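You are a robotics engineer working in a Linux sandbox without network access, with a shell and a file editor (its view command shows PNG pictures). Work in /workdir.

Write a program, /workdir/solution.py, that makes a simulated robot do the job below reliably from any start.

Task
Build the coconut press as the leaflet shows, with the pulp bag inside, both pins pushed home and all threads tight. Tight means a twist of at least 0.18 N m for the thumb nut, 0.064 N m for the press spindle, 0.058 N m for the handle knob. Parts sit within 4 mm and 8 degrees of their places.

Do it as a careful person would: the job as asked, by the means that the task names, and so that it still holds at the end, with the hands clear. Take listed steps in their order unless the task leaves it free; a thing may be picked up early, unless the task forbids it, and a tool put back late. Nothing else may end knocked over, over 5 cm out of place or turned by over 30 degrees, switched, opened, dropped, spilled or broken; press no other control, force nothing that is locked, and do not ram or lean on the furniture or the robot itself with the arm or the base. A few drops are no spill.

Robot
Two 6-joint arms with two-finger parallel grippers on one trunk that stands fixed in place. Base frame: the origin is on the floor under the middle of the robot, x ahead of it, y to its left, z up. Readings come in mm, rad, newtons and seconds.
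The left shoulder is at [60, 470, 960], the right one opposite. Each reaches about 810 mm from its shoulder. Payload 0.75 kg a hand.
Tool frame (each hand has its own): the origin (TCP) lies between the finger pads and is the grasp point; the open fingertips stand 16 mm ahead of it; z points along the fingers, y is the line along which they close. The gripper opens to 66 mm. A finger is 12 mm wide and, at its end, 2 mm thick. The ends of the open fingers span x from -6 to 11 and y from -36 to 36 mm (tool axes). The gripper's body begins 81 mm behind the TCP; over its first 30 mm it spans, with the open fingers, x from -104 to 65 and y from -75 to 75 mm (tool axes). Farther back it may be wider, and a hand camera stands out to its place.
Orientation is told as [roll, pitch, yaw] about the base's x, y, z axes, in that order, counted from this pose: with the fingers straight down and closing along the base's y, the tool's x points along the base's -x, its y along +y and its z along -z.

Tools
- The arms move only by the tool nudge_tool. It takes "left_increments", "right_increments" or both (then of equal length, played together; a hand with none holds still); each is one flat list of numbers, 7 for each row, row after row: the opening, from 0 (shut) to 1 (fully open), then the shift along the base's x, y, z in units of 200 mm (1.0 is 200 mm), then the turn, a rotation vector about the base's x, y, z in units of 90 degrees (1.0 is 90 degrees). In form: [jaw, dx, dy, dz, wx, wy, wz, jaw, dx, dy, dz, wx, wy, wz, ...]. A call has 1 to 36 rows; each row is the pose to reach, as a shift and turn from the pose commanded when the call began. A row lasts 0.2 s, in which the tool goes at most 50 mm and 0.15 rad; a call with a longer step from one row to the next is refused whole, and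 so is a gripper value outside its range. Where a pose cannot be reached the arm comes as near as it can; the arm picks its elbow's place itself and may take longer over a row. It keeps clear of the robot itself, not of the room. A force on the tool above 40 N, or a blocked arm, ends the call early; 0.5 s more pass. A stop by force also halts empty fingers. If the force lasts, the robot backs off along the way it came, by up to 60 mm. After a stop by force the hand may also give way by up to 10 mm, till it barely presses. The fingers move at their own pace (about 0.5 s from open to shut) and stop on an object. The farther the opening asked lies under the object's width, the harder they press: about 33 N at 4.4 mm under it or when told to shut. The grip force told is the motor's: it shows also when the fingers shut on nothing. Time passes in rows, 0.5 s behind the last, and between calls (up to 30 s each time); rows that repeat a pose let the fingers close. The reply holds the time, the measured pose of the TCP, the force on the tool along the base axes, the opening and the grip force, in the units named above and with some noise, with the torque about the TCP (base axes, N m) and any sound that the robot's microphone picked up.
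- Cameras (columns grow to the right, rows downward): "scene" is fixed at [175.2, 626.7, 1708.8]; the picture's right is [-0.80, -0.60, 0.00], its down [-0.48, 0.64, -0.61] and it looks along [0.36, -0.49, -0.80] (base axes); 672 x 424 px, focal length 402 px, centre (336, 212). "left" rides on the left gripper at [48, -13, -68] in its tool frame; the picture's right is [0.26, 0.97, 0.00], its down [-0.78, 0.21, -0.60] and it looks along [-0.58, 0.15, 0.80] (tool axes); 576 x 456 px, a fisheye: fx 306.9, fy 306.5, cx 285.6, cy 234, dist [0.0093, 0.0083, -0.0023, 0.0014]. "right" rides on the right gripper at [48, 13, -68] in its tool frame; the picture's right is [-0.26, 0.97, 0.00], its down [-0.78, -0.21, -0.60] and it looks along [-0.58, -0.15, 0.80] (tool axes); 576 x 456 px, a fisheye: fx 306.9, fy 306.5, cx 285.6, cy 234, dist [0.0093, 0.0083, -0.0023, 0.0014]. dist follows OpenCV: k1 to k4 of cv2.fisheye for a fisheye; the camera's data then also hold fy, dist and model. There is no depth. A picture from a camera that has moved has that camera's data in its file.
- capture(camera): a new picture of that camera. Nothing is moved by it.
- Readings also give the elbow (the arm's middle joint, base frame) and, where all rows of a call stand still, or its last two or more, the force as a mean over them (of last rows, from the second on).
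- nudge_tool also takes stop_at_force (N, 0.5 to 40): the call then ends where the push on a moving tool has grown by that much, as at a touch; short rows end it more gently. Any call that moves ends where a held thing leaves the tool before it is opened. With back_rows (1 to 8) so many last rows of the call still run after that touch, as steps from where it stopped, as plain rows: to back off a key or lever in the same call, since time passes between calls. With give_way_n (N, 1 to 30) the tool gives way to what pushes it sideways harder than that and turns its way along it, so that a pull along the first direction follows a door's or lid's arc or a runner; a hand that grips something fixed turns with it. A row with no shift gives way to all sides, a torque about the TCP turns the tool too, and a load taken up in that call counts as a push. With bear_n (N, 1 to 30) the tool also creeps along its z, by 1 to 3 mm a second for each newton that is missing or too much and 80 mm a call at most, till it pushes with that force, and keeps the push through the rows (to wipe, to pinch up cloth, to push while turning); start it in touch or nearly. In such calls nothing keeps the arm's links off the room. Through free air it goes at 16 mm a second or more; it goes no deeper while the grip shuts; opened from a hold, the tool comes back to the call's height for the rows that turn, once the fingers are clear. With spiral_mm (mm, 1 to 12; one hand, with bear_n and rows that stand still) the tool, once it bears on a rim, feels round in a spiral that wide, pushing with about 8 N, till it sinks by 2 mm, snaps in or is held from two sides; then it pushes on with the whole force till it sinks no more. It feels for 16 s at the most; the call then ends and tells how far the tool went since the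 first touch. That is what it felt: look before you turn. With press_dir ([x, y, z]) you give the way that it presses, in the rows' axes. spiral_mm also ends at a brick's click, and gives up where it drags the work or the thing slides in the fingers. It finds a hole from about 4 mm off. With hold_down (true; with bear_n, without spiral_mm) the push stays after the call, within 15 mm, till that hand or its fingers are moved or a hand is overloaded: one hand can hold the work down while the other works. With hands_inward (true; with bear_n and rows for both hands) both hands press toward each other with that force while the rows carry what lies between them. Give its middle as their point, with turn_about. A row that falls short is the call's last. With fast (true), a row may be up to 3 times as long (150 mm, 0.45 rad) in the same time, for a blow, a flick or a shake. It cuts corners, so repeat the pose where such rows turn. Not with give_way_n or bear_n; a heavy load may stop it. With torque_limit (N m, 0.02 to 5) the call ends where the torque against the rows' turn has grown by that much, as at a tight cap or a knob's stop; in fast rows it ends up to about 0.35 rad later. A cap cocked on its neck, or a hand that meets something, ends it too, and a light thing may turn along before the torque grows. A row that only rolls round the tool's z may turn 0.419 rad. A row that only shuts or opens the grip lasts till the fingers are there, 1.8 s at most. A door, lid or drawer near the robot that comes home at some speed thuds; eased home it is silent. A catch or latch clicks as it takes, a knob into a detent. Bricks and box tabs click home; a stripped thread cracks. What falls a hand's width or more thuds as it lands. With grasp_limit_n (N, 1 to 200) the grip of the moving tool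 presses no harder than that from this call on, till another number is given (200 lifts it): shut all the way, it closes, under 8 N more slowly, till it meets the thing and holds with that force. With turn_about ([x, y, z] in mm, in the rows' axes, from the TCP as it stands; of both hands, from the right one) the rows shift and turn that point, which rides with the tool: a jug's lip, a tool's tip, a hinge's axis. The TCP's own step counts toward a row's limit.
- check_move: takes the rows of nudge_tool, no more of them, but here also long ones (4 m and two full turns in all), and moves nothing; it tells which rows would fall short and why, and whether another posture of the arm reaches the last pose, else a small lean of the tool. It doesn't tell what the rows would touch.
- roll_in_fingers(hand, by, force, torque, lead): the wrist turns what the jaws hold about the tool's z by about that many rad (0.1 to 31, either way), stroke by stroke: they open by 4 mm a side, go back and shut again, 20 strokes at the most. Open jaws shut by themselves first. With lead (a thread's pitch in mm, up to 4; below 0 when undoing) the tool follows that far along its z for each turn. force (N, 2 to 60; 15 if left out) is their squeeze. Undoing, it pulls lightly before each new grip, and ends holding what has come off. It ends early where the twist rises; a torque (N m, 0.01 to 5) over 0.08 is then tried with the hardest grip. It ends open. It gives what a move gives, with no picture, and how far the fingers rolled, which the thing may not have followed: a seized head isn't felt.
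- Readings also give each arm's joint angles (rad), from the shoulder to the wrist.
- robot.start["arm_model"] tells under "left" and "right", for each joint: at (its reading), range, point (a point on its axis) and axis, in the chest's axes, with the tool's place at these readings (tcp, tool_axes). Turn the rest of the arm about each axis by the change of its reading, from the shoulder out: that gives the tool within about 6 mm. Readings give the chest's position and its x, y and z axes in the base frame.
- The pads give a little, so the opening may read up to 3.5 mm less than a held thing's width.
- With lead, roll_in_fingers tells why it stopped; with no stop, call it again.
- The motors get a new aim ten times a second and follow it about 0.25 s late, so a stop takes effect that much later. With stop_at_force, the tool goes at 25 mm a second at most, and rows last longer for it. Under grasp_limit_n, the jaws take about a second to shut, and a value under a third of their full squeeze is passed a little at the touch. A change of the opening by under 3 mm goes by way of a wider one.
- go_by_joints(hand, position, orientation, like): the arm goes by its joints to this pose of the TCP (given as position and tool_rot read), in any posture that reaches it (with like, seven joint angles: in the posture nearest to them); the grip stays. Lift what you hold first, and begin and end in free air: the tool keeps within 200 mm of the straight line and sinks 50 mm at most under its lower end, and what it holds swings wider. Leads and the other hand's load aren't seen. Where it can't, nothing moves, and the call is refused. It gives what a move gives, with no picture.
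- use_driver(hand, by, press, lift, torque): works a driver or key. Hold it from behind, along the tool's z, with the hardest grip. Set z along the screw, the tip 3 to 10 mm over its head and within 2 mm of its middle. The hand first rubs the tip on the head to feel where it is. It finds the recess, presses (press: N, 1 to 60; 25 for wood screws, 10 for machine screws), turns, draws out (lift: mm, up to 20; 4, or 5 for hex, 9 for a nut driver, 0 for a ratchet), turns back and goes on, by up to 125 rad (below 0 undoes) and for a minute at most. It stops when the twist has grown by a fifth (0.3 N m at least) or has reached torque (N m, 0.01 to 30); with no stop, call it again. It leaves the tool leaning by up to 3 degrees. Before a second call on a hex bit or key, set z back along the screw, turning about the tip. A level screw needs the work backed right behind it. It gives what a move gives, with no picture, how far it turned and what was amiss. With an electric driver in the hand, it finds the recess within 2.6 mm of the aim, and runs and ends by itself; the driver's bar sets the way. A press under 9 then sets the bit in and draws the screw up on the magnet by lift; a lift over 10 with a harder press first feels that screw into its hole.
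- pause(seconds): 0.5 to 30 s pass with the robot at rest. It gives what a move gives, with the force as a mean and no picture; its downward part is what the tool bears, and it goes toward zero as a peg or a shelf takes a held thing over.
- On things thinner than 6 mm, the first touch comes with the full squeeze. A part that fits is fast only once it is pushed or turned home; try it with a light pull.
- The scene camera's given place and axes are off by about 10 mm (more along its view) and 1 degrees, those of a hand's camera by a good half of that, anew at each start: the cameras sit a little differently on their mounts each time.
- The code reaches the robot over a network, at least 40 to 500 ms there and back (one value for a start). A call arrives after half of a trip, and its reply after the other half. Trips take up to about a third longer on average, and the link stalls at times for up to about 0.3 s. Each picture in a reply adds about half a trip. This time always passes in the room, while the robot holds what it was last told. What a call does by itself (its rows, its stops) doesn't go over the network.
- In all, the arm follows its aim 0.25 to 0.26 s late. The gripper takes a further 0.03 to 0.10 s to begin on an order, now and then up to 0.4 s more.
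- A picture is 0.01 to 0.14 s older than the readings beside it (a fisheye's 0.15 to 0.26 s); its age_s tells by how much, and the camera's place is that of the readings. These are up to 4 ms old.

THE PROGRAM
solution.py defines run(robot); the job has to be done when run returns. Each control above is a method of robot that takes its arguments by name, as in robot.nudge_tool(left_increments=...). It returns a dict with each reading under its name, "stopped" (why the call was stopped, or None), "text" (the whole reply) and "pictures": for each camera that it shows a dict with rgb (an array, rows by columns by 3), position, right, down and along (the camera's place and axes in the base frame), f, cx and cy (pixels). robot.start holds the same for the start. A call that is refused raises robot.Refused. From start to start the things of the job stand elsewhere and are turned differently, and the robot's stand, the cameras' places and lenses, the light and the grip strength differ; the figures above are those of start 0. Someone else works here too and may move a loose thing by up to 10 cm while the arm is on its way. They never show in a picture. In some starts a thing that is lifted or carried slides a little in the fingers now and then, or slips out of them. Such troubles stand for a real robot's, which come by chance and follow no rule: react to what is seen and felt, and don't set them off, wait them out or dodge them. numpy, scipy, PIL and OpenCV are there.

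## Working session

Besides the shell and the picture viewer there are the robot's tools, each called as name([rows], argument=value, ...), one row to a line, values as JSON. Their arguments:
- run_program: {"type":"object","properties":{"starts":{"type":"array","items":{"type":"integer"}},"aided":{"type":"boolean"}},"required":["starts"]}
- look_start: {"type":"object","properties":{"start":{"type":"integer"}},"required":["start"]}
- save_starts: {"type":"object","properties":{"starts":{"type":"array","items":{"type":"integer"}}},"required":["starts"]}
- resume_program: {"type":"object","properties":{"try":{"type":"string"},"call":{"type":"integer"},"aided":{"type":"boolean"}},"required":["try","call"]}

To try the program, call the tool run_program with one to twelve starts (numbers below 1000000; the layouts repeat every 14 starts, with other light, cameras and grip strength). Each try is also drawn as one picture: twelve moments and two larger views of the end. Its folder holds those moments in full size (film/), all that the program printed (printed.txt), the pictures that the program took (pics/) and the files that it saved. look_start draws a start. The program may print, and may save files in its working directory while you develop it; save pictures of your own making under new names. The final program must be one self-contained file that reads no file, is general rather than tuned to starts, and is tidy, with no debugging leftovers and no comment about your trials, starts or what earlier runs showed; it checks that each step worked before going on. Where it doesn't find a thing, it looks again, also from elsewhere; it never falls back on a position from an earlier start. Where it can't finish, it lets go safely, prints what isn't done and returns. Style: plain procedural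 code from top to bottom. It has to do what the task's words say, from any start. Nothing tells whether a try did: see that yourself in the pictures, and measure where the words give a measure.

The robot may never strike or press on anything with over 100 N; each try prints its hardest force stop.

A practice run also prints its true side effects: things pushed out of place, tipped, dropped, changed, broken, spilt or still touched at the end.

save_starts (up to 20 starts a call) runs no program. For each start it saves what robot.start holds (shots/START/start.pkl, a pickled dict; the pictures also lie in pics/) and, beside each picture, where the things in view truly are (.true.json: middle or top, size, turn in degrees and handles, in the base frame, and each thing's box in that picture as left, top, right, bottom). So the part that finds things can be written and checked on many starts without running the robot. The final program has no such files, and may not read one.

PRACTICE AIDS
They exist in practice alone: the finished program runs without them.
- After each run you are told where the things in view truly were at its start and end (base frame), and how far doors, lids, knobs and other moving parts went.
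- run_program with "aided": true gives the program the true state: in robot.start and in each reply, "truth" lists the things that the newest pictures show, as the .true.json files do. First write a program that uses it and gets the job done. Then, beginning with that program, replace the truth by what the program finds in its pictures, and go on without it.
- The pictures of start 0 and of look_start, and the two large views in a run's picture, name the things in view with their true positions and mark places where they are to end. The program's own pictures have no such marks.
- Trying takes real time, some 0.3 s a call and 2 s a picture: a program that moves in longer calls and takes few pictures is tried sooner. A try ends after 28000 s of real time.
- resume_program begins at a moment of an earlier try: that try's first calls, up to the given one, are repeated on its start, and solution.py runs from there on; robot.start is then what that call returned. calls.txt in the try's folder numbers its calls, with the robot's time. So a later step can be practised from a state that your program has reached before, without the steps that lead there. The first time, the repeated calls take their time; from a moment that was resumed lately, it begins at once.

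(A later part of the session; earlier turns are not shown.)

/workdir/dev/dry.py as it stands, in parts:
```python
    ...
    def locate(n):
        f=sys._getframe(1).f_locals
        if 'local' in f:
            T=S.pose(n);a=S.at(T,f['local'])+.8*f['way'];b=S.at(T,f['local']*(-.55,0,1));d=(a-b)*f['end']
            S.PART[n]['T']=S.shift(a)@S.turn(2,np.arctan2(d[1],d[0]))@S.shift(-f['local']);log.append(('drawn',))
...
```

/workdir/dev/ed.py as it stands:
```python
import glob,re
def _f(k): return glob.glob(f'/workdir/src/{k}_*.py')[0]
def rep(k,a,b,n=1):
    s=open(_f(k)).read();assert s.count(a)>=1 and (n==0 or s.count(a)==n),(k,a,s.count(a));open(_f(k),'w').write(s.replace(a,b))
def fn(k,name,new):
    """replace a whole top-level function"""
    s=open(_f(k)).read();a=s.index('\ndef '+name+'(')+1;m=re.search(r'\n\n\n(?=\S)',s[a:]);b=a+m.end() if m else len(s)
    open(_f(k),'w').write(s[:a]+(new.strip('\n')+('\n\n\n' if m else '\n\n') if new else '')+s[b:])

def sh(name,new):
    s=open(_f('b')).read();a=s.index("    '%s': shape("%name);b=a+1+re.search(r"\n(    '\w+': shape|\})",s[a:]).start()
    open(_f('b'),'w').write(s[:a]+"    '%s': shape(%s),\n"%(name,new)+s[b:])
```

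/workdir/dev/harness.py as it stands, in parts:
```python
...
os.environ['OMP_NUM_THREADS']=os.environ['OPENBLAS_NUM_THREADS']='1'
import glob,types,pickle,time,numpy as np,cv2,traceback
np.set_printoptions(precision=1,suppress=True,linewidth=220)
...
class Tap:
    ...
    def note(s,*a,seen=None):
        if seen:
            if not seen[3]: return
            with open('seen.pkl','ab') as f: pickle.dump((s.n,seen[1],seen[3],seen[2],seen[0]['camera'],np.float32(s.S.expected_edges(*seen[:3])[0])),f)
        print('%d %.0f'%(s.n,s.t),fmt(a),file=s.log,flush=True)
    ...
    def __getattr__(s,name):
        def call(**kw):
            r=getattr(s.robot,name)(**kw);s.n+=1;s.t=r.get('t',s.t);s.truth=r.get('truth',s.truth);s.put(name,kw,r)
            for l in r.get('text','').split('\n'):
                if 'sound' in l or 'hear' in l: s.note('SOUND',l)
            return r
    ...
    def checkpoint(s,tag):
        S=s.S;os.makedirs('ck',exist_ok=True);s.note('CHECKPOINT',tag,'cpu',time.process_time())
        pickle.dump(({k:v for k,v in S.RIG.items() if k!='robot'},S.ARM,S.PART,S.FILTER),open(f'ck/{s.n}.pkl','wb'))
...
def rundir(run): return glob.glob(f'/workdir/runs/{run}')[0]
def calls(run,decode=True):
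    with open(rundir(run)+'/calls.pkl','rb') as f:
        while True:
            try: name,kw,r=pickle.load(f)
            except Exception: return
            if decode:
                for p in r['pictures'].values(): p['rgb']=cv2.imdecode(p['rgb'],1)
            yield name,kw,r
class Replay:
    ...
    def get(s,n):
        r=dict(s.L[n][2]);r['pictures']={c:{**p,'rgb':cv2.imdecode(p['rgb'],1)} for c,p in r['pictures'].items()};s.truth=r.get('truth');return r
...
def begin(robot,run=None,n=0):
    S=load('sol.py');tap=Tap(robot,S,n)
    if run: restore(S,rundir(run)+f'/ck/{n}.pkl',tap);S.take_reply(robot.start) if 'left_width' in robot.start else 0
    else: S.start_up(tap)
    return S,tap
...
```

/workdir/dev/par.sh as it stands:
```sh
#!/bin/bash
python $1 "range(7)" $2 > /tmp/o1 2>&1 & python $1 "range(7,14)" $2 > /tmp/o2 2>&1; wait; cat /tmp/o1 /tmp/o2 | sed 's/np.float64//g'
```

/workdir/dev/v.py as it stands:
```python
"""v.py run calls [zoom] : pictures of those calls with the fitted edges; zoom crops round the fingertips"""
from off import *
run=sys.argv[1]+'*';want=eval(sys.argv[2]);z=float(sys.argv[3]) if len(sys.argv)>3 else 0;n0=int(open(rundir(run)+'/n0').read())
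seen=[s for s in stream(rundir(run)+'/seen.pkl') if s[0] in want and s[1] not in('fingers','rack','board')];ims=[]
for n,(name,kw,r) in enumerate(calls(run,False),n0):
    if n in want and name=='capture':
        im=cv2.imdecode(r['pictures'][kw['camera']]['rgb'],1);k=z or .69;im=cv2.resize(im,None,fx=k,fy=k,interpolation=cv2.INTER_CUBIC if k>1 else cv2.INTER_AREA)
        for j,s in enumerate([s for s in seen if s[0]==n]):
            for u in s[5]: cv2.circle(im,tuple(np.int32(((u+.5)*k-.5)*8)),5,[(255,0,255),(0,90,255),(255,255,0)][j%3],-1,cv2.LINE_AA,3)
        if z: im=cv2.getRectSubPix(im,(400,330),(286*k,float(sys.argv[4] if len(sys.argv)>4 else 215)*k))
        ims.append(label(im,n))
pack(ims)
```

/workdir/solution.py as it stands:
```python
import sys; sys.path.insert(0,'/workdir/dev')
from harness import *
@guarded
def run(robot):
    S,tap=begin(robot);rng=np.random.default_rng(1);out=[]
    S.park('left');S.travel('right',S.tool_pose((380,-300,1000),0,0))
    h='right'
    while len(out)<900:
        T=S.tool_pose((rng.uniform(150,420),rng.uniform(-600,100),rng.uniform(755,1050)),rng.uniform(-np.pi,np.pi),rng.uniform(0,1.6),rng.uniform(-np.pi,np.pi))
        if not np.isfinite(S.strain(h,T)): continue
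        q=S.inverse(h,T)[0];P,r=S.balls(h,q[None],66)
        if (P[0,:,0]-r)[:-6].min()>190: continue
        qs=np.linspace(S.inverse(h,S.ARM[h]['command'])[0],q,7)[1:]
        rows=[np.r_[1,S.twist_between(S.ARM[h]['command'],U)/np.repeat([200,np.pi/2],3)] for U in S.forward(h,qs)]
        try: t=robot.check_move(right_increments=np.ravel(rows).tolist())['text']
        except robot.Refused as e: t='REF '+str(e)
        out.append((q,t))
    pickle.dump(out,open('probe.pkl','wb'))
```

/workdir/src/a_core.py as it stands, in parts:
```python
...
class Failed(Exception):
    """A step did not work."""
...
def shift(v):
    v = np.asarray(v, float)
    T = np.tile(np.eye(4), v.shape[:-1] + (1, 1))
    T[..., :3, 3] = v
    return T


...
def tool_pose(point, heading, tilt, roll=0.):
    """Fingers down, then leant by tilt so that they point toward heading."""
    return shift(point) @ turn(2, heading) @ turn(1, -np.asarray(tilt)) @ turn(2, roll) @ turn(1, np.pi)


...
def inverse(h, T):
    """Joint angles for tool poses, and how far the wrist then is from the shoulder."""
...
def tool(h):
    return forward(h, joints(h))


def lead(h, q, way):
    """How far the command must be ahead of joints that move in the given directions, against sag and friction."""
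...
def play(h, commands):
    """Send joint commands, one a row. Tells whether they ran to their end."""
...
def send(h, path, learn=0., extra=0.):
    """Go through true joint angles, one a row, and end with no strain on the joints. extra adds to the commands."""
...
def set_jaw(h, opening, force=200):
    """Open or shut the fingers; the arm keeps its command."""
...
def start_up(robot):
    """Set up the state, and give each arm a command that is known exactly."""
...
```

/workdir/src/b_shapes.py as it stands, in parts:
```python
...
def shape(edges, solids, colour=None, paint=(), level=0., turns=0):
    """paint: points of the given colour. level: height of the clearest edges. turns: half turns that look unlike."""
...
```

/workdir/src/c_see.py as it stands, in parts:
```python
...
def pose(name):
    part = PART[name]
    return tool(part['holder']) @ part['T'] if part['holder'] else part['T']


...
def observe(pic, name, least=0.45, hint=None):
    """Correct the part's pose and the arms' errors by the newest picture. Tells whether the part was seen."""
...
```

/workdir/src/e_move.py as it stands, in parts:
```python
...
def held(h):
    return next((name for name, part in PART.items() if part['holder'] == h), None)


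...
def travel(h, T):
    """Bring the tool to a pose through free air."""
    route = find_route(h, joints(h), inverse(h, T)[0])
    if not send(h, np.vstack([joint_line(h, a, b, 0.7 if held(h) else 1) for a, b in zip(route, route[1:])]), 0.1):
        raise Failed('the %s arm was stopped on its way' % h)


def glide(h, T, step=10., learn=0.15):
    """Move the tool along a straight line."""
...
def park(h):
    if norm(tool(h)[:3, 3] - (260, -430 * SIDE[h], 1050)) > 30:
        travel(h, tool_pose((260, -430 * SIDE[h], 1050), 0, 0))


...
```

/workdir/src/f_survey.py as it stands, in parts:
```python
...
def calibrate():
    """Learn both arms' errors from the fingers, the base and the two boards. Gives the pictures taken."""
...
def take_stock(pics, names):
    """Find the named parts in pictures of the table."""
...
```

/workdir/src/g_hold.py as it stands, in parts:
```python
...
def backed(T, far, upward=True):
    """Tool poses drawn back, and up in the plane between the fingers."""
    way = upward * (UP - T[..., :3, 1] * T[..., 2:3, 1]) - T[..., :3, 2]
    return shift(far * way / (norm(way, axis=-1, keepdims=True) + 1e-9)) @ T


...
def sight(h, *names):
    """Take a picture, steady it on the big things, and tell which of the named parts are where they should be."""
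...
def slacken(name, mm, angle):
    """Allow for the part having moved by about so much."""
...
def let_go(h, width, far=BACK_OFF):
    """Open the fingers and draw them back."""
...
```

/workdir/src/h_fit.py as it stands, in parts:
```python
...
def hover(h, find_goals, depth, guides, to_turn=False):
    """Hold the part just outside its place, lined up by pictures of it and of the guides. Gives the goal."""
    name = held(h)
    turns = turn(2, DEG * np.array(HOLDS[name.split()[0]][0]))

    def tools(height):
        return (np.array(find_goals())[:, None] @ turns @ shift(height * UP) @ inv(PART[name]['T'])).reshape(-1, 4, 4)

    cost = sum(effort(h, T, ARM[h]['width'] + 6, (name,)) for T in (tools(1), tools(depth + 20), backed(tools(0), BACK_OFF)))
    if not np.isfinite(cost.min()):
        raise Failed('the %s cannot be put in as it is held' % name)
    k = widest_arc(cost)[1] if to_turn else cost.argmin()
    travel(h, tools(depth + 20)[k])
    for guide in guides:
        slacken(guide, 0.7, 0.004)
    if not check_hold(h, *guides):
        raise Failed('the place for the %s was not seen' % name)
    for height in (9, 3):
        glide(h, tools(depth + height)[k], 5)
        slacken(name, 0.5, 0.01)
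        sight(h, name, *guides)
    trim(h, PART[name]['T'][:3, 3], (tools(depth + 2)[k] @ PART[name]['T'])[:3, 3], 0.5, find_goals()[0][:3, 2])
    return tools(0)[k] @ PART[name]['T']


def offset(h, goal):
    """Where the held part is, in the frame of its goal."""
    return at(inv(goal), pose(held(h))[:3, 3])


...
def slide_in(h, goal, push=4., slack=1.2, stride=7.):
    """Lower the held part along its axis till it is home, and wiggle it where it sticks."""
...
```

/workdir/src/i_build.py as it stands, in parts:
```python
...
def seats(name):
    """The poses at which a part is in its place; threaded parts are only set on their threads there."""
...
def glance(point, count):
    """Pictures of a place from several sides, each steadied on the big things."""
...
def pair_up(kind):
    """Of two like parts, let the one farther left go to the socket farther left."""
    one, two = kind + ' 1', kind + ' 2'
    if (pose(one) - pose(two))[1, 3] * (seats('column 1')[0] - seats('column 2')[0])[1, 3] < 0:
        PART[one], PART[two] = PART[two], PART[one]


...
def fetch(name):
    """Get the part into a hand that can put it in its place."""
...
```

```bash
cd /workdir/dev; cat > e.py <<'E'
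from ed import *
fn('i','install','''def misfit(name):
    """How far a part is from its place: sideways, along its axis, and by the angle of its axis."""
    off = inv(seats(name)[0]) @ pose(name)
    return norm(off[:2, 3]), off[2, 3], np.arccos(min(off[2, 2], 1))


def inspect(h, name):
    """Look at a part that the hand has just let go of, from elsewhere if need be."""
    slacken(name, 2, 0.02)
    if not sight(h, name)[0] and not observe(glance(pose(name)[:3, 3], 1)[0], name):
        PART[name]['doubt'] = True
        raise Failed('the %s is not seen where it was put' % name)


def install(name):
    kind = name.split()[0]
    depth, guides = FITS[kind]
    h = PART[name]['holder'] or fetch(name)
    goal = hover(h, lambda: seats(name), depth, [guide.replace('#', name[-1]) for guide in guides])
    try:
        slide_in(h, goal, 4, 2.5)
    except Failed:
        glide(h, shift((depth + 15 - offset(h, goal)[2]) * goal[:3, 2]) @ tool(h), 5, 0)
        raise
    if kind == 'pin':  #DEV
        for push in (-8, -14, 3, 5, -14):  #DEV
            glide(h, goal @ shift(push * UP) @ inv(PART[name]['T']), 2.5, 0)  #DEV
            note('  push', push, offset(h, goal))  #DEV
    let_go(h, ARM[h]['width'] + 1)
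    inspect(h, name)
    aside, along, angle = misfit(name)
    note('PLACED', name, aside, along, angle / DEG)  #DEV
    PART[name]['built'] = True


def recover():
    """After a failure: empty hands open and rise."""
    for h in HANDS:
        if not held(h) and tool(h)[2, 3] < 1020:
            set_jaw(h, max(ARM[h]['width'] + 8, 30))
            glide(h, backed(tool(h), 25), 5, 0)


def persist(step, *arguments):
    """Do a step; after a failure, look again for what is in doubt and try anew."""
    for attempt in range(5):
        try:
            if attempt:
                recover()
            for name, part in list(PART.items()):
                if (part['doubt'] and not part['lost']) or (part['lost'] and name in arguments):
                    locate(name)
            return step(*arguments)
        except Failed as trouble:
            note('FAILED', trouble)  #DEV
            last = trouble
    raise last


def prepare():
    take_stock(calibrate(), BY_SIZE)
    note('STOCK', {n: int(100 * PART[n]['score']) for n in BY_SIZE if PART[n]['score'] < 0.45})  #DEV
    RIG['swapped'] = bool(pose('base')[0, 0] > 0)


def run(robot):
    start_up(robot)
    try:
        prepare()
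        persist(draw_base_near)
        for name in ORDER:
            if name.endswith('1'):
                pair_up(name[:-2])
            persist(install, name)
    except Failed as trouble:
        print('Stopped: %s. Not done: %s.' % (trouble, ', '.join(n for n in ORDER if not PART.get(n, {}).get('built'))))''')
rep('h','''        raise Failed('the place for the %s was not seen' % name)''','''        raise Failed('the place for the %s was not seen' % name)''')
s=open('harness.py').read()
s=s.replace("if 'sound' in l or 'hear' in l: s.note('SOUND',l)","if not re.match(r'(t:|left_|right_|chest|taken|(left|right) joints allow|$)',l): s.note('TEXT',l[:170])").replace("import glob,","import re,glob,")
s+='''
def go(robot,upto='knob',frm=None):
    """the steps of run(), with checkpoints"""
    S,tap=begin(robot,*(frm or ()))
    if not frm: S.prepare()
    if not S.RIG.get('drawn') and not S.PART['column 1']['built']: tap.checkpoint('drag');S.persist(S.draw_base_near);S.RIG['drawn']=1
    for n in S.ORDER[:S.ORDER.index(upto)+1]:
        if not S.PART[n]['built']:
            tap.checkpoint(n)
            if n[-1]=='1': S.pair_up(n[:-2])
            S.persist(S.install,n)
    tap.checkpoint('end');return S,tap
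'''
open('harness.py','w').write(s)
open('/workdir/solution.py','w').write('''import sys; sys.path.insert(0,'/workdir/dev')
from harness import *
@guarded
def run(robot): go(robot,*eval(open('/workdir/dev/from').read()))
''')
open('from','w').write("'washer 2',None")
open('R','w').write('''#!/bin/bash
# R run : short report
for d in /workdir/runs/$1*/; do echo "== $(basename $d)"; grep -E "PLACED|FAILED|TEXT|LOCATE|STOCK|STOPPED|wiggled|clear|TIGHT" $d/log.txt | python3 -c "
import sys,re
o=[]
for l in sys.stdin:
    w=l.split()
    if w[2]=='PLACED':
        a,b,c=map(float,w[-3:]);o.append(''.join(w[3:-3])+'@'+w[0]+('(%.1f,%.1f,%.0f)'%(a,b,c) if a>1.5 or abs(b)>1.5 or c>2.5 else ''))
    elif w[2]=='wiggled': o.append('~')
    else: o.append('<'+re.sub(r' +',' ',' '.join(w[:1]+w[2:]))[:90]+'>')
print(' '.join(o).replace('~ ','~')[:${2:-900}])"; done
''')
E
python e.py; chmod +x R; python dry.py "[5]"
```

```text
5 [360   1]['cup', 'nut 1'] colu1:p3 colu2:p2 pin1:p3 pin2:p2 cup:p1 siev:p2 pan:p2 dish:p5 barr:p1 bag:p1 disc:p1 bar:p5 wash1:p4 wash2:p3 nut1:p3 nut2:p10 spin:p2 hand:p5 knob:p2 13
```

run_program(starts=[5,2,6])

```text
start 5: the program ran to its end; ended at 604 s after 330 calls; force stops 5, the hardest at 40 N; side effects: pr pin is still touched; picture: runs/018_start5/film.png
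truly, at the start (base frame, mm): press base middle [461.0, 28.0, 775.0], turned -91.0 degrees; square column middle [526.0, -292.0, 839.0], turned -90.0 degrees; locking pin middle [351.0, -262.0, 766.0], turned -90.0 degrees; thick washer middle [488.0, -262.0, 753.0], turned -33.0 degrees; square column middle [526.0, -362.0, 839.0], turned -90.0 degrees; locking pin middle [351.0, -318.0, 766.0], turned -90.0 degrees; thick washer middle [490.0, -317.0, 753.0], turned 41.0 degrees; milk cup middle [288.0, 76.0, 756.0], turned -21.0 degrees; little sieve middle [395.0, 482.0, 752.0], turned 21.0 degrees; spouted pan middle [526.0, 415.0, 759.0], turned -170.0 degrees; drain dish middle [554.0, 244.0, 763.0], turned -90.0 degrees; perforated barrel middle [428.0, 238.0, 785.0], turned -90.0 degrees; pulp bag middle [372.0, -162.0, 777.0], turned -35.0 degrees; pressure disc middle [349.0, 347.0, 770.0], turned -81.0 degrees; cross bar middle [570.0, -315.0, 766.0], turned 90.0 degrees; turning handle middle [682.0, -279.0, 746.0], turned -51.0 degrees
truly, at the end (base frame, mm): press base middle [420.0, 20.0, 775.0], turned -77.0 degrees; square column middle [431.0, 120.0, 849.0], turned -77.0 degrees; locking pin middle [422.0, 119.0, 785.0], turned -78.0 degrees; square column middle [474.0, -65.0, 849.0], turned -77.0 degrees; locking pin middle [350.0, -321.0, 766.0], turned -91.0 degrees; milk cup middle [335.0, 220.0, 766.0], turned 7.0 degrees; little sieve middle [395.0, 482.0, 752.0], turned 21.0 degrees; spouted pan middle [526.0, 415.0, 759.0], turned -170.0 degrees; drain dish middle [554.0, 244.0, 763.0], turned -90.0 degrees; perforated barrel middle [428.0, 238.0, 785.0], turned -90.0 degrees; pulp bag middle [370.0, -165.0, 777.0], turned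 -35.0 degrees; pressure disc middle [349.0, 347.0, 770.0], turned -81.0 degrees; cross bar middle [569.0, -316.0, 766.0], turned 91.0 degrees; turning handle middle [682.0, -279.0, 746.0], turned -51.0 degrees; thumb nut middle [460.0, -156.0, 757.0], turned -44.0 degrees; thumb nut middle [338.0, -421.0, 747.0], turned 82.0 degrees
Failed: the right arm was stopped @ run:4 go:93 persist:1787 persist:1783 install:1757 glide:960

start 2: the program ran to its end; ended at 770 s after 405 calls; force stops 0; side effects: pr pan is still touched; picture: runs/018_start2/film.png
truly, at the start (base frame, mm): press base middle [514.0, 15.0, 775.0], turned -88.0 degrees; square column middle [576.0, -292.0, 839.0], turned -90.0 degrees; locking pin middle [401.0, -262.0, 766.0], turned -90.0 degrees; thick washer middle [398.0, -417.0, 743.0], turned -69.0 degrees; square column middle [576.0, -362.0, 839.0], turned -90.0 degrees; locking pin middle [401.0, -318.0, 766.0], turned -90.0 degrees; milk cup middle [329.0, 419.0, 761.0], turned -155.0 degrees; little sieve middle [331.0, 216.0, 758.0], turned 79.0 degrees; spouted pan middle [568.0, 454.0, 757.0], turned 162.0 degrees; drain dish middle [614.0, 264.0, 763.0], turned -154.0 degrees; perforated barrel middle [445.0, 214.0, 785.0], turned 123.0 degrees; pulp bag middle [340.0, -14.0, 767.0], turned -152.0 degrees; pressure disc middle [431.0, 388.0, 770.0], turned -91.0 degrees; cross bar middle [446.0, -425.0, 753.0], turned -176.0 degrees; turning handle middle [466.0, -264.0, 762.0], turned 82.0 degrees; thumb nut middle [690.0, -286.0, 747.0], turned 54.0 degrees
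truly, at the end (base frame, mm): press base middle [479.0, 21.0, 775.0], turned -72.0 degrees; square column middle [480.0, 121.0, 849.0], turned -72.0 degrees; locking pin middle [472.0, 118.0, 786.0], turned -69.0 degrees; thick washer middle [398.0, -418.0, 743.0], turned -69.0 degrees; square column middle [540.0, -59.0, 849.0], turned -72.0 degrees; locking pin middle [532.0, -62.0, 786.0], turned -68.0 degrees; milk cup middle [419.0, 1.0, 767.0], turned 27.0 degrees; little sieve middle [420.0, 3.0, 783.0], turned -87.0 degrees; spouted pan middle [597.0, 539.0, 789.0], turned 163.0 degrees; drain dish middle [614.0, 264.0, 763.0], turned -154.0 degrees; perforated barrel middle [445.0, 214.0, 785.0], turned 123.0 degrees; pulp bag middle [392.0, -188.0, 777.0], turned -77.0 degrees; pressure disc middle [431.0, 388.0, 770.0], turned -91.0 degrees; cross bar middle [446.0, -426.0, 753.0], turned -177.0 degrees; turning handle middle [465.0, -266.0, 762.0], turned 83.0 degrees; thumb nut middle [690.0, -286.0, 747.0], turned 54.0 degrees
Failed: the pan cannot be put in as it is held @ run:4 go:93 persist:1787 persist:1783 install:1749 hover:1430

start 6: the program ran to its end; ended at 443 s after 203 calls; force stops 0; side effects: pr column is still touched; picture: runs/018_start6/film.png
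truly, at the start (base frame, mm): press base middle [484.0, -22.0, 775.0], turned -3.0 degrees; square column middle [526.0, -342.0, 839.0], turned -90.0 degrees; locking pin middle [351.0, -312.0, 766.0], turned -90.0 degrees; thick washer middle [264.0, -345.0, 743.0], turned -70.0 degrees; square column middle [526.0, -412.0, 839.0], turned -90.0 degrees; locking pin middle [351.0, -368.0, 766.0], turned -90.0 degrees; thick washer middle [315.0, 26.0, 743.0], turned 141.0 degrees; milk cup middle [458.0, 446.0, 756.0], turned -69.0 degrees; little sieve middle [300.0, 110.0, 757.0], turned -171.0 degrees; spouted pan middle [534.0, 340.0, 759.0], turned -90.0 degrees; drain dish middle [554.0, 194.0, 763.0], turned -90.0 degrees; perforated barrel middle [428.0, 188.0, 785.0], turned -90.0 degrees; pulp bag middle [448.0, -198.0, 777.0], turned -130.0 degrees; pressure disc middle [285.0, 317.0, 768.0], turned -8.0 degrees; cross bar middle [659.0, -367.0, 761.0], turned -171.0 degrees; turning handle middle [337.0, -484.0, 753.0], turned -82.0 degrees
truly, at the end (base frame, mm): press base middle [422.0, -18.0, 775.0], turned 2.0 degrees; square column middle [514.0, 18.0, 905.0], turned 3.0 degrees; locking pin middle [351.0, -312.0, 766.0], turned -90.0 degrees; square column middle [526.0, -412.0, 839.0], turned -90.0 degrees; locking pin middle [351.0, -368.0, 766.0], turned -90.0 degrees; thick washer middle [316.0, 190.0, 753.0], turned -105.0 degrees; milk cup middle [458.0, 446.0, 756.0], turned -69.0 degrees; little sieve middle [300.0, 110.0, 757.0], turned -171.0 degrees; spouted pan middle [534.0, 340.0, 759.0], turned -90.0 degrees; drain dish middle [554.0, 194.0, 763.0], turned -90.0 degrees; perforated barrel middle [428.0, 188.0, 785.0],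 turned -90.0 degrees; pulp bag middle [448.0, -198.0, 777.0], turned -130.0 degrees; pressure disc middle [285.0, 317.0, 768.0], turned -8.0 degrees; cross bar middle [659.0, -367.0, 761.0], turned -171.0 degrees; turning handle middle [337.0, -484.0, 753.0], turned -82.0 degrees; thumb nut middle [671.0, -169.0, 747.0], turned 87.0 degrees
Failed: the place for the column 1 was not seen @ run:4 go:93 persist:1787 persist:1783 install:1749 hover:1436
```

```bash
cd /workdir/dev; ./R 018 1500
```

```text
== 018_start2
<88 STOCK {'washer 1': 31, 'washer 2': 31}> <88 clear bag> <157 LOCATE base False 0.55 [473.7 14.6 740.6] 1.00> column1@192 ~column2@226 pin1@270(3.8,-6.3,2) pin2@308(4.5,-5.8,1) <323 FAILED the place for the cup was not seen> ~cup@347(3.5,2.9,2) sieve@376(0.1,-2.8,0) <380 FAILED the pan is not where it was> <391 LOCATE pan False 0.45 [592.3 521.8 742.8] 1.00> <405 FAILED the pan cannot be put in as it is held> <405 FAILED the pan cannot be put in as it is held> <405 FAILED the pan cannot be put in as it is held> <405 FAILED the pan cannot be put in as it is held>
== 018_start5
<87 STOCK {'dish': 44, 'cup': 41, 'spindle': 31}> <87 clear cup> <110 clear nut 1> <170 LOCATE base False 0.60 [415.6 16. 740.7] 1.00> column1@209 column2@251 <281 TEXT stops so far: 1, the hardest at 40 N> <281 TEXT stopped in row 7 (right hand): the force on the tool passed its limit at 40 N (th> <281 STOPPED stopped in row 7 (right hand): the force on the tool passed its limit at 40 N > <282 TEXT stops so far: 1, the hardest at 40 N> <282 FAILED the right arm was stopped> <283 TEXT stops so far: 2, the hardest at 40 N> <283 TEXT stopped in row 5 (right hand): the force on the tool passed its limit at 40 N (th> <283 STOPPED stopped in row 5 (right hand): the force on the tool passed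 its limit at 40 N > <284 TEXT stops so far: 2, the hardest at 40 N> <284 FAILED the right arm was stopped on its way> <285 TEXT stops so far: 2, the hardest at 40 N> <287 TEXT stops so far: 2, the hardest at 40 N> <289 TEXT stops so far: 2, the hardest at 40 N> <291 TEXT stops so far: 2, the hardest at 40 N> <292 TEXT stops so far: 2, the hardest at 40 N> <293 TEXT stops so far: 2, the hardest at 40 N> <294 TEXT stops so far: 2, the hardest at 40 N> <295 TEXT stops so far: 2, the hardest at 40 N> <296 TEXT stops so far: 2, the hardest at 40 N> <297 TEXT stops so far: 2, the hardest at 40 N> <298 TEXT stops so far: 2, the hardest at 40 N> <299 TEXT stops so far: 2, the hardest at 40 N> <300 TEXT stops so far: 2, the hardest at 40 N> <301 TEXT stops so far: 2, the hardest at 40 N> <302 TEXT stops 
== 018_start6
<87 STOCK {}> <87 clear washer 2> <111 clear spindle> <177 LOCATE base False 0.61 [420. -14.2 740.5] 1.00> <195 FAILED the place for the column 1 was not seen> <197 FAILED the place for the column 1 was not seen> <199 FAILED the place for the column 1 was not seen> <201 FAILED the place for the column 1 was not seen> <203 FAILED the place for the column 1 was not seen>
```

```bash
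cd /workdir/dev; sed -i 's/(t:|left_/(stops so far|t:|left_/' harness.py; ./L 018_start2 112 160 "drag|base"|cut -c1-110; ./L 018_start6 176 197 "base"|cut -c1-110; ./L 018_start5 272 282 | cut -c1-120; cat > c.py <<'E'
from harness import *
a,b=int(sys.argv[2]),int(sys.argv[3]);n0=int(open(rundir(sys.argv[1]+'*')+'/n0').read())
for n,(name,kw,r) in enumerate(calls(sys.argv[1]+'*',False),n0):
    if a<=n<=b and name!='capture':
        h='left' if 'left_increments' in kw or kw.get('hand')=='left' else 'right'
        print(n,h[0],len(kw.get(h+'_increments',[]))//7,np.array(r[h+'_position']),np.array(r[h+'_contact_force']),np.int32(np.array(r[h+'_moment'])*100),r[h+'_width'])
E
cp c.py f.py; python f.py 018_start2 126 130; python f.py 018_start5 278 283
```

```text
117 grasp base [('left', 1.9, 15), ('right', 2.5, 30)]
121 saw base 0.80 chi 0 [-0.2 0.3 0.6] [-0. -0.1 0.1]
123 saw base 0.75 chi 1 [0.5 -0. 1.] [-0.1 -0.1 -0.]
131 drag [-86.3 -7.3 -0.]
132 drag [-52.7 -16.7 -0.]
133 drag [-25.7 -19. -0.]
134 drag [-18.4 -17.2 -0.]
135 drag [-18.1 -16.8 -0.]
136 drag [-18.1 -16.7 -0.]
137 drag [-18. -16.8 -0.]
138 drag [-17.9 -16.8 -0.]
139 drag [-17. -16.5 -0.]
140 drag [-16.2 -15.9 -0.]
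141 drag [-16.2 -15.9 -0.]
142 drag [-16.2 -15.8 -0.]
149 saw base 0.39 chi 10 [13.9 -6.6 0.1] [-0. 0. 6.6]
152 saw base 0.34 chi 13 [26.6 4.6 0.1] [0. -0. -2.9]
155 saw base 0.29 chi 11 [19. -10.9 -0.] [-0. 0. 5.2]
157 saw base 0.37 chi 11 [24.3 -1.4 0.1] [-0. 0. 3.5]
157 search base [(0.55, 473, 14, 740), (-0.01, 463, 56, 740), (0.16, 412, 0, 740), (0.11, 555, 45, 738), (0.18
157 LOCATE base False 0.55 [473.7 14.6 740.6] 1.00
157 saw base 0.74 chi 0 [-0.4 -0.6 0.1] [-0. -0. 0.2]
157 saw base 0.70 chi 4 [-0.7 0.4 0.5] [-0. -0.1 0.1]
157 saw base 0.70 chi 0 [0. -0.1 0.1] [0. -0. 0.]
157 saw base 0.81 chi 1 [0.2 0.2 0.3] [-0. -0. 0.1]
177 saw base 0.70 chi 2 [0.6 -0.2 0.4] [-0. -0. 0.]
177 search base [(0.61, 420, -14, 740), (0.17, 486, -12, 740), (0.18, 423, -69, 740), (0.16, 418, 42, 738), (0
177 LOCATE base False 0.61 [420. -14.2 740.5] 1.00
177 saw base 0.71 chi 0 [-0.1 -0.2 -0.1] [0. -0. 0.2]
177 saw base 0.75 chi 3 [-0.2 -0.6 0.6] [0. -0.1 -0.3]
177 saw base 0.72 chi 1 [-0.2 0.4 0.4] [0. 0. -0.]
177 saw base 0.73 chi 2 [0.6 -0.1 0.4] [-0. -0. -0.1]
272 trim [0.8 0.1 0.6]
273 trim [0.4 -0.5 -0.5]
274 trim [-0. 0.2 0.5]
275 slide [0.4 1.1 32.2] 32.04
276 slide [1.1 0.1 24.4] 25.22
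277 slide [0.2 0.8 17.4] 17.42
278 slide [0.9 0.8 10.] 10.41
279 slide [0.8 0.5 2.1] 2.95
280 slide [-0.4 0.5 -0.4] -4
281 TEXT stops so far: 1, the hardest at 40 N
281 TEXT stopped in row 7 (right hand): the force on the tool passed its limit at 40 N (the readings are from after the 
281 STOPPED stopped in row 7 (right hand): the force on the tool passed its limit at 40 N (the readings are from after t
282 TEXT stops so far: 1, the hardest at 40 N
282 FAILED the right arm was stopped
126 l 3 [542.4 116.1 784.6] [ 7.3 -4.1 -0.3] [11 31 -1] 42.6
127 l 3 [541.8 115.5 784.7] [ 5.7 -3.8 -1.3] [ 9 30 -3] 42.6
128 l 3 [540.6 116.1 783.2] [ 8.1 -3.7 -1.6] [14 30 -3] 42.6
129 l 3 [541.3 115.9 784.4] [12.  -7.9 -1.2] [12 30 -3] 42.6
130 l 3 [541.7 115.8 784.6] [14.4 -8.6 -1.8] [14 27 -7] 42.6
278 r 7 [375.1 119.  801.4] [ 4.1  9.6 -3.1] [-18  10 -15] 14.6
279 r 7 [383.1 120.5 801.1] [ 3.8  9.9 -2.2] [-28  10 -22] 14.6
280 r 7 [385.8 121.8 800.8] [ -7.8 -12.7   1.8] [-30  -3 -25] 14.6
281 r 8 [386.3 122.8 799.4] [2.6 6.6 0.8] [ 7  7 -2] 14.6
282 r 0 [386.3 122.6 799.6] [ -4.9 -12.7  -0.2] [22 -6 19] 14.6
283 r 12 [374.  117.6 802.5] [ -7.6 -16.5   2.3] [-20  23 -17] 14.6
```

```bash
cd /workdir/dev; ./L 018_start2 255 308 "push|slide.* -[0-9]"|cut -c1-110; ./L 018_start2 320 405 "slide|wigg|grip|saw (cup|sieve|pan)|PLAN"|cut -c1-90; python v.py 018_start6 "(195,)"; cp ../pics/a.png /tmp/1.png;  python v.py 018_start2 "(270,347,376,380,405)"; python -c "
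import cv2,numpy as np
a=cv2.imread('/workdir/pics/a.png');b=cv2.imread('/tmp/1.png');a[-b.shape[0]:,-b.shape[1]:]=b;cv2.imwrite('/workdir/pics/a.png',a)"
```

```text
260 slide [-1.7 0.2 1.3] -2.21
261 push -8 [-4.8 -0.2 -2.8]
262 push -14 [-5. 0.3 -6.5]
263 push 3 [-3.5 -0.2 2.6]
264 push 5 [-2. -0.1 4.3]
265 push -14 [-4.6 0.1 -7.6]
297 slide [-2.5 1.1 3.1] -0.93
298 slide [-3. 0.8 1.5] -3.91
299 push -8 [-4.9 0.9 -2.3]
300 push -14 [-5.9 2. -7.9]
301 push 3 [-3.9 1.8 4.3]
302 push 5 [-3.4 1.6 7.1]
303 push -14 [-5.1 2.1 -8.]
320 saw cup 0.77 chi 2 [0.7 -0.7 -0.4] [-0.3 -0.9 -0.1]
323 saw cup 0.80 chi 3 [0.6 -0.1 2.6] [0.1 -0.4 0.]
325 saw cup 0.82 chi 0 [0.1 0. 0.2] [0. -0.3 0.]
327 saw cup 0.83 chi 0 [0. 0. 0.] [0. -0. 0.]
329 saw cup 0.83 chi 0 [-0. 0. 0.] [0. 0. 0.]
340 slide [-2. 1.2 5.2] -1.87
341 wiggled [-0.9 0.4 3.7]
342 slide [-1.9 0.1 0.5] -3.27
347 saw cup 0.76 chi 7 [-0. 3.7 3.4] [-1.6 -0.2 0.]
347 PLAN sieve 2.08 pick
350 saw sieve 1.00 chi 1 [1.2 0.4 1.5] [0.3 0.8 0.1]
352 saw sieve 1.00 chi 4 [-0.9 -0.3 0.] [-0. -2.5 0.1]
358 grip sieve 54.80 56.20 [-0.4 -0. 0.2]
360 saw sieve 0.83 chi 1 [0.5 -0.2 0.9] [-1. -2.7 -0.2]
363 saw sieve 0.93 chi 1 [-0.9 0.1 -0.5] [0.3 2.5 0.]
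363 saw cup 0.47 chi 1 [0.3 -0.7 -0.1] [-0.1 0. 0.]
365 saw sieve 0.92 chi 0 [-0.4 0. -0.2] [0. 1.1 0.]
365 saw cup 0.49 chi 0 [-0.1 0.1 -0.2] [0.1 -0. -0.]
367 saw sieve 0.95 chi 0 [-0.2 -0. -0.1] [-0. 0.7 0.]
367 saw cup 0.46 chi 0 [-0.1 0. 0.] [0. -0. -0.]
370 slide [1. 0.2 3.7] 6.29
371 slide [-1.2 0.6 -0.2] -3.30
376 saw sieve 1.00 chi 4 [-1.1 0.2 -2.8] [0.3 -0.4 -0.]
376 PLAN pan 3.54 pick
380 saw pan 0.12 chi 2 [-1.4 -1.7 0.2] [-1.4 0.1 4.3]
391 PLAN pan 5.20 pick
394 saw pan 0.69 chi 1 [-0.5 1.9 0.7] [-0.3 -1.4 0.4]
397 saw pan 0.67 chi 1 [1. 0. -0.1] [-0.2 -0.1 0.1]
403 grip pan 3.60 1.80 [0.2 -0. -1.1]
405 saw pan 0.73 chi 5 [-0.2 0.8 -3.8] [1.7 1. -0.4]
```

View /workdir/pics/a.png

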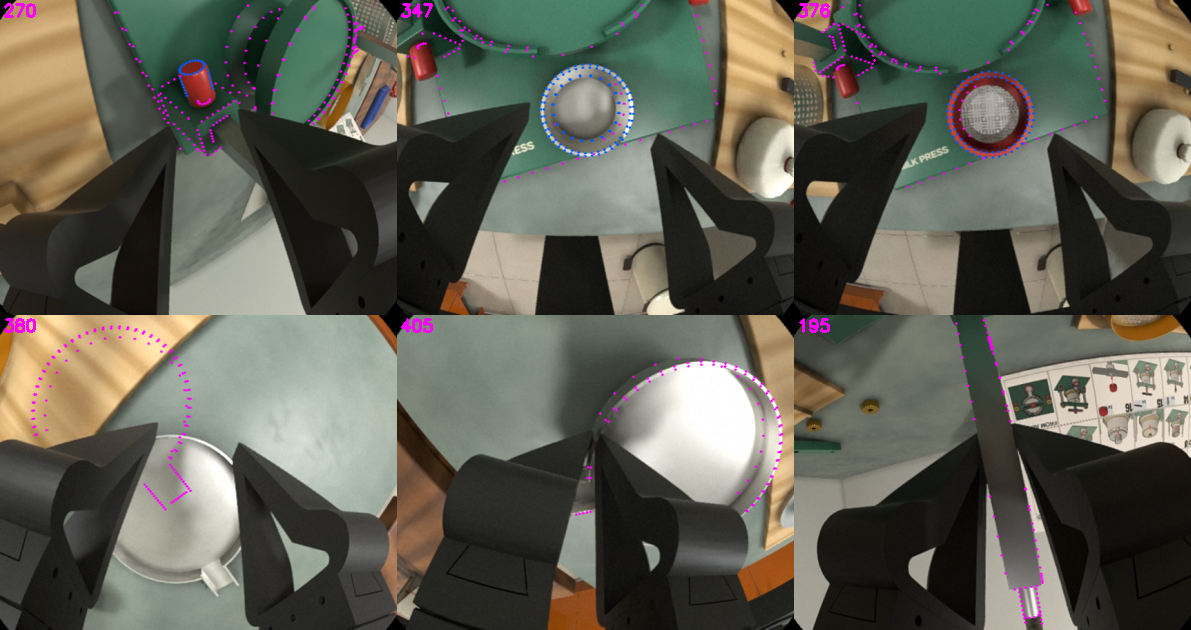

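```bash
cd /workdir; cp solution.py dev/wrap.py; cat > solution.py <<'E'
import sys; sys.path.insert(0,'/workdir/dev')
from harness import *
@guarded
def run(robot):
    S,tap=begin(robot);h='right';S.park('left');S.park(h)
    def T(far,z): 
        w=S.SHOULDER[h]+(np.sqrt(far**2-(z-960)**2),0,z-960);return S.tool_pose(w,0,.7)@S.shift((0,0,S.WRIST_TO_TCP))
    for z in (1130,960):
      S.travel(h,T(520,z));o=[]
      for far in (550,570,580,588,594,598):
        for a,b in ((far-25,far),(far,far-25)):
            ok=S.send(h,S.inverse(h,np.array([T(f,z) for f in np.linspace(a,b,8)]))[0]);o.append('%d%s'%(b,'' if ok else '!'))
        q=S.inverse(h,np.array([T(f,z) for f in np.linspace(far-25,far,8)]))[0];w=np.sign(q[-1]-q[0]).round()*(0,1,1,0,1,0)
        S.play(h,[x+S.lead(h,x,w) for x in q]);o.append(str(np.int32(S.RIG['reply'][h+'_contact_force'])))
        S.play(h,[x+S.lead(h,x,-w) for x in q[::-1][:3]]);o.append(str(np.int32(S.RIG['reply'][h+'_contact_force'])))
      print(*o)
    for run,n in (('018_start5',280),):
        r=list(calls(run,False))[n][2];print(r['right_joint angles'])
E
```

```text
(no output)
```

run_program(starts=[5])

```text
start 5: the program ran to its end; ended at 122 s after 57 calls; force stops 3, the hardest at 40 N; side effects: none; picture: runs/019_start5/film.png
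truly, at the start (base frame, mm): press base middle [461.0, 28.0, 775.0], turned -91.0 degrees; square column middle [526.0, -292.0, 839.0], turned -90.0 degrees; locking pin middle [351.0, -262.0, 766.0], turned -90.0 degrees; thick washer middle [488.0, -262.0, 753.0], turned -33.0 degrees; square column middle [526.0, -362.0, 839.0], turned -90.0 degrees; locking pin middle [351.0, -318.0, 766.0], turned -90.0 degrees; thick washer middle [490.0, -317.0, 753.0], turned 41.0 degrees; milk cup middle [288.0, 76.0, 756.0], turned -21.0 degrees; little sieve middle [395.0, 482.0, 752.0], turned 21.0 degrees; spouted pan middle [526.0, 415.0, 759.0], turned -170.0 degrees; drain dish middle [554.0, 244.0, 763.0], turned -90.0 degrees; perforated barrel middle [428.0, 238.0, 785.0], turned -90.0 degrees; pulp bag middle [372.0, -162.0, 777.0], turned -35.0 degrees; pressure disc middle [349.0, 347.0, 770.0], turned -81.0 degrees; cross bar middle [570.0, -315.0, 766.0], turned 90.0 degrees; turning handle middle [682.0, -279.0, 746.0], turned -51.0 degrees
truly, at the end (base frame, mm): press base middle [461.0, 28.0, 775.0], turned -91.0 degrees; square column middle [526.0, -292.0, 839.0], turned -90.0 degrees; locking pin middle [351.0, -262.0, 766.0], turned -90.0 degrees; thick washer middle [488.0, -262.0, 753.0], turned -33.0 degrees; square column middle [526.0, -362.0, 839.0], turned -90.0 degrees; locking pin middle [351.0, -318.0, 766.0], turned -90.0 degrees; thick washer middle [490.0, -317.0, 753.0], turned 41.0 degrees; milk cup middle [288.0, 76.0, 756.0], turned -21.0 degrees; little sieve middle [395.0, 482.0, 752.0], turned 21.0 degrees; spouted pan middle [526.0, 415.0, 759.0], turned -170.0 degrees; drain dish middle [554.0, 244.0, 763.0], turned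 -90.0 degrees; perforated barrel middle [428.0, 238.0, 785.0], turned -90.0 degrees; pulp bag middle [372.0, -162.0, 777.0], turned -35.0 degrees; pressure disc middle [349.0, 347.0, 770.0], turned -81.0 degrees; cross bar middle [570.0, -315.0, 766.0], turned 90.0 degrees; turning handle middle [682.0, -279.0, 746.0], turned -51.0 degrees
550 525 [-19   0  -2] [23  0  0] 570 545 [-22   0  -3] [25  0  1] 580 555 [-23   0  -3] [26  0  2] 588 563 [-26   0  -4] [30  0  1] 594 569 [-26   0  -4] [31  0  3] 598 573 [-27   0  -3] [31  0  3]
550 525 [-20   0   3] [22  0 -6] 570 545 [-23   1   3] [25 -1 -6] 580 555 [-24   0   1] [27  0 -6] 588 563 [-26   0   4] [31 -1 -7] 594 569 [-27   0   3] [31  0 -7] 598! 573! [-16   0   0] [32  0 -6]
[1.175, 0.998, 0.0, 0.997, -0.682, 0.604, 1.471]
```

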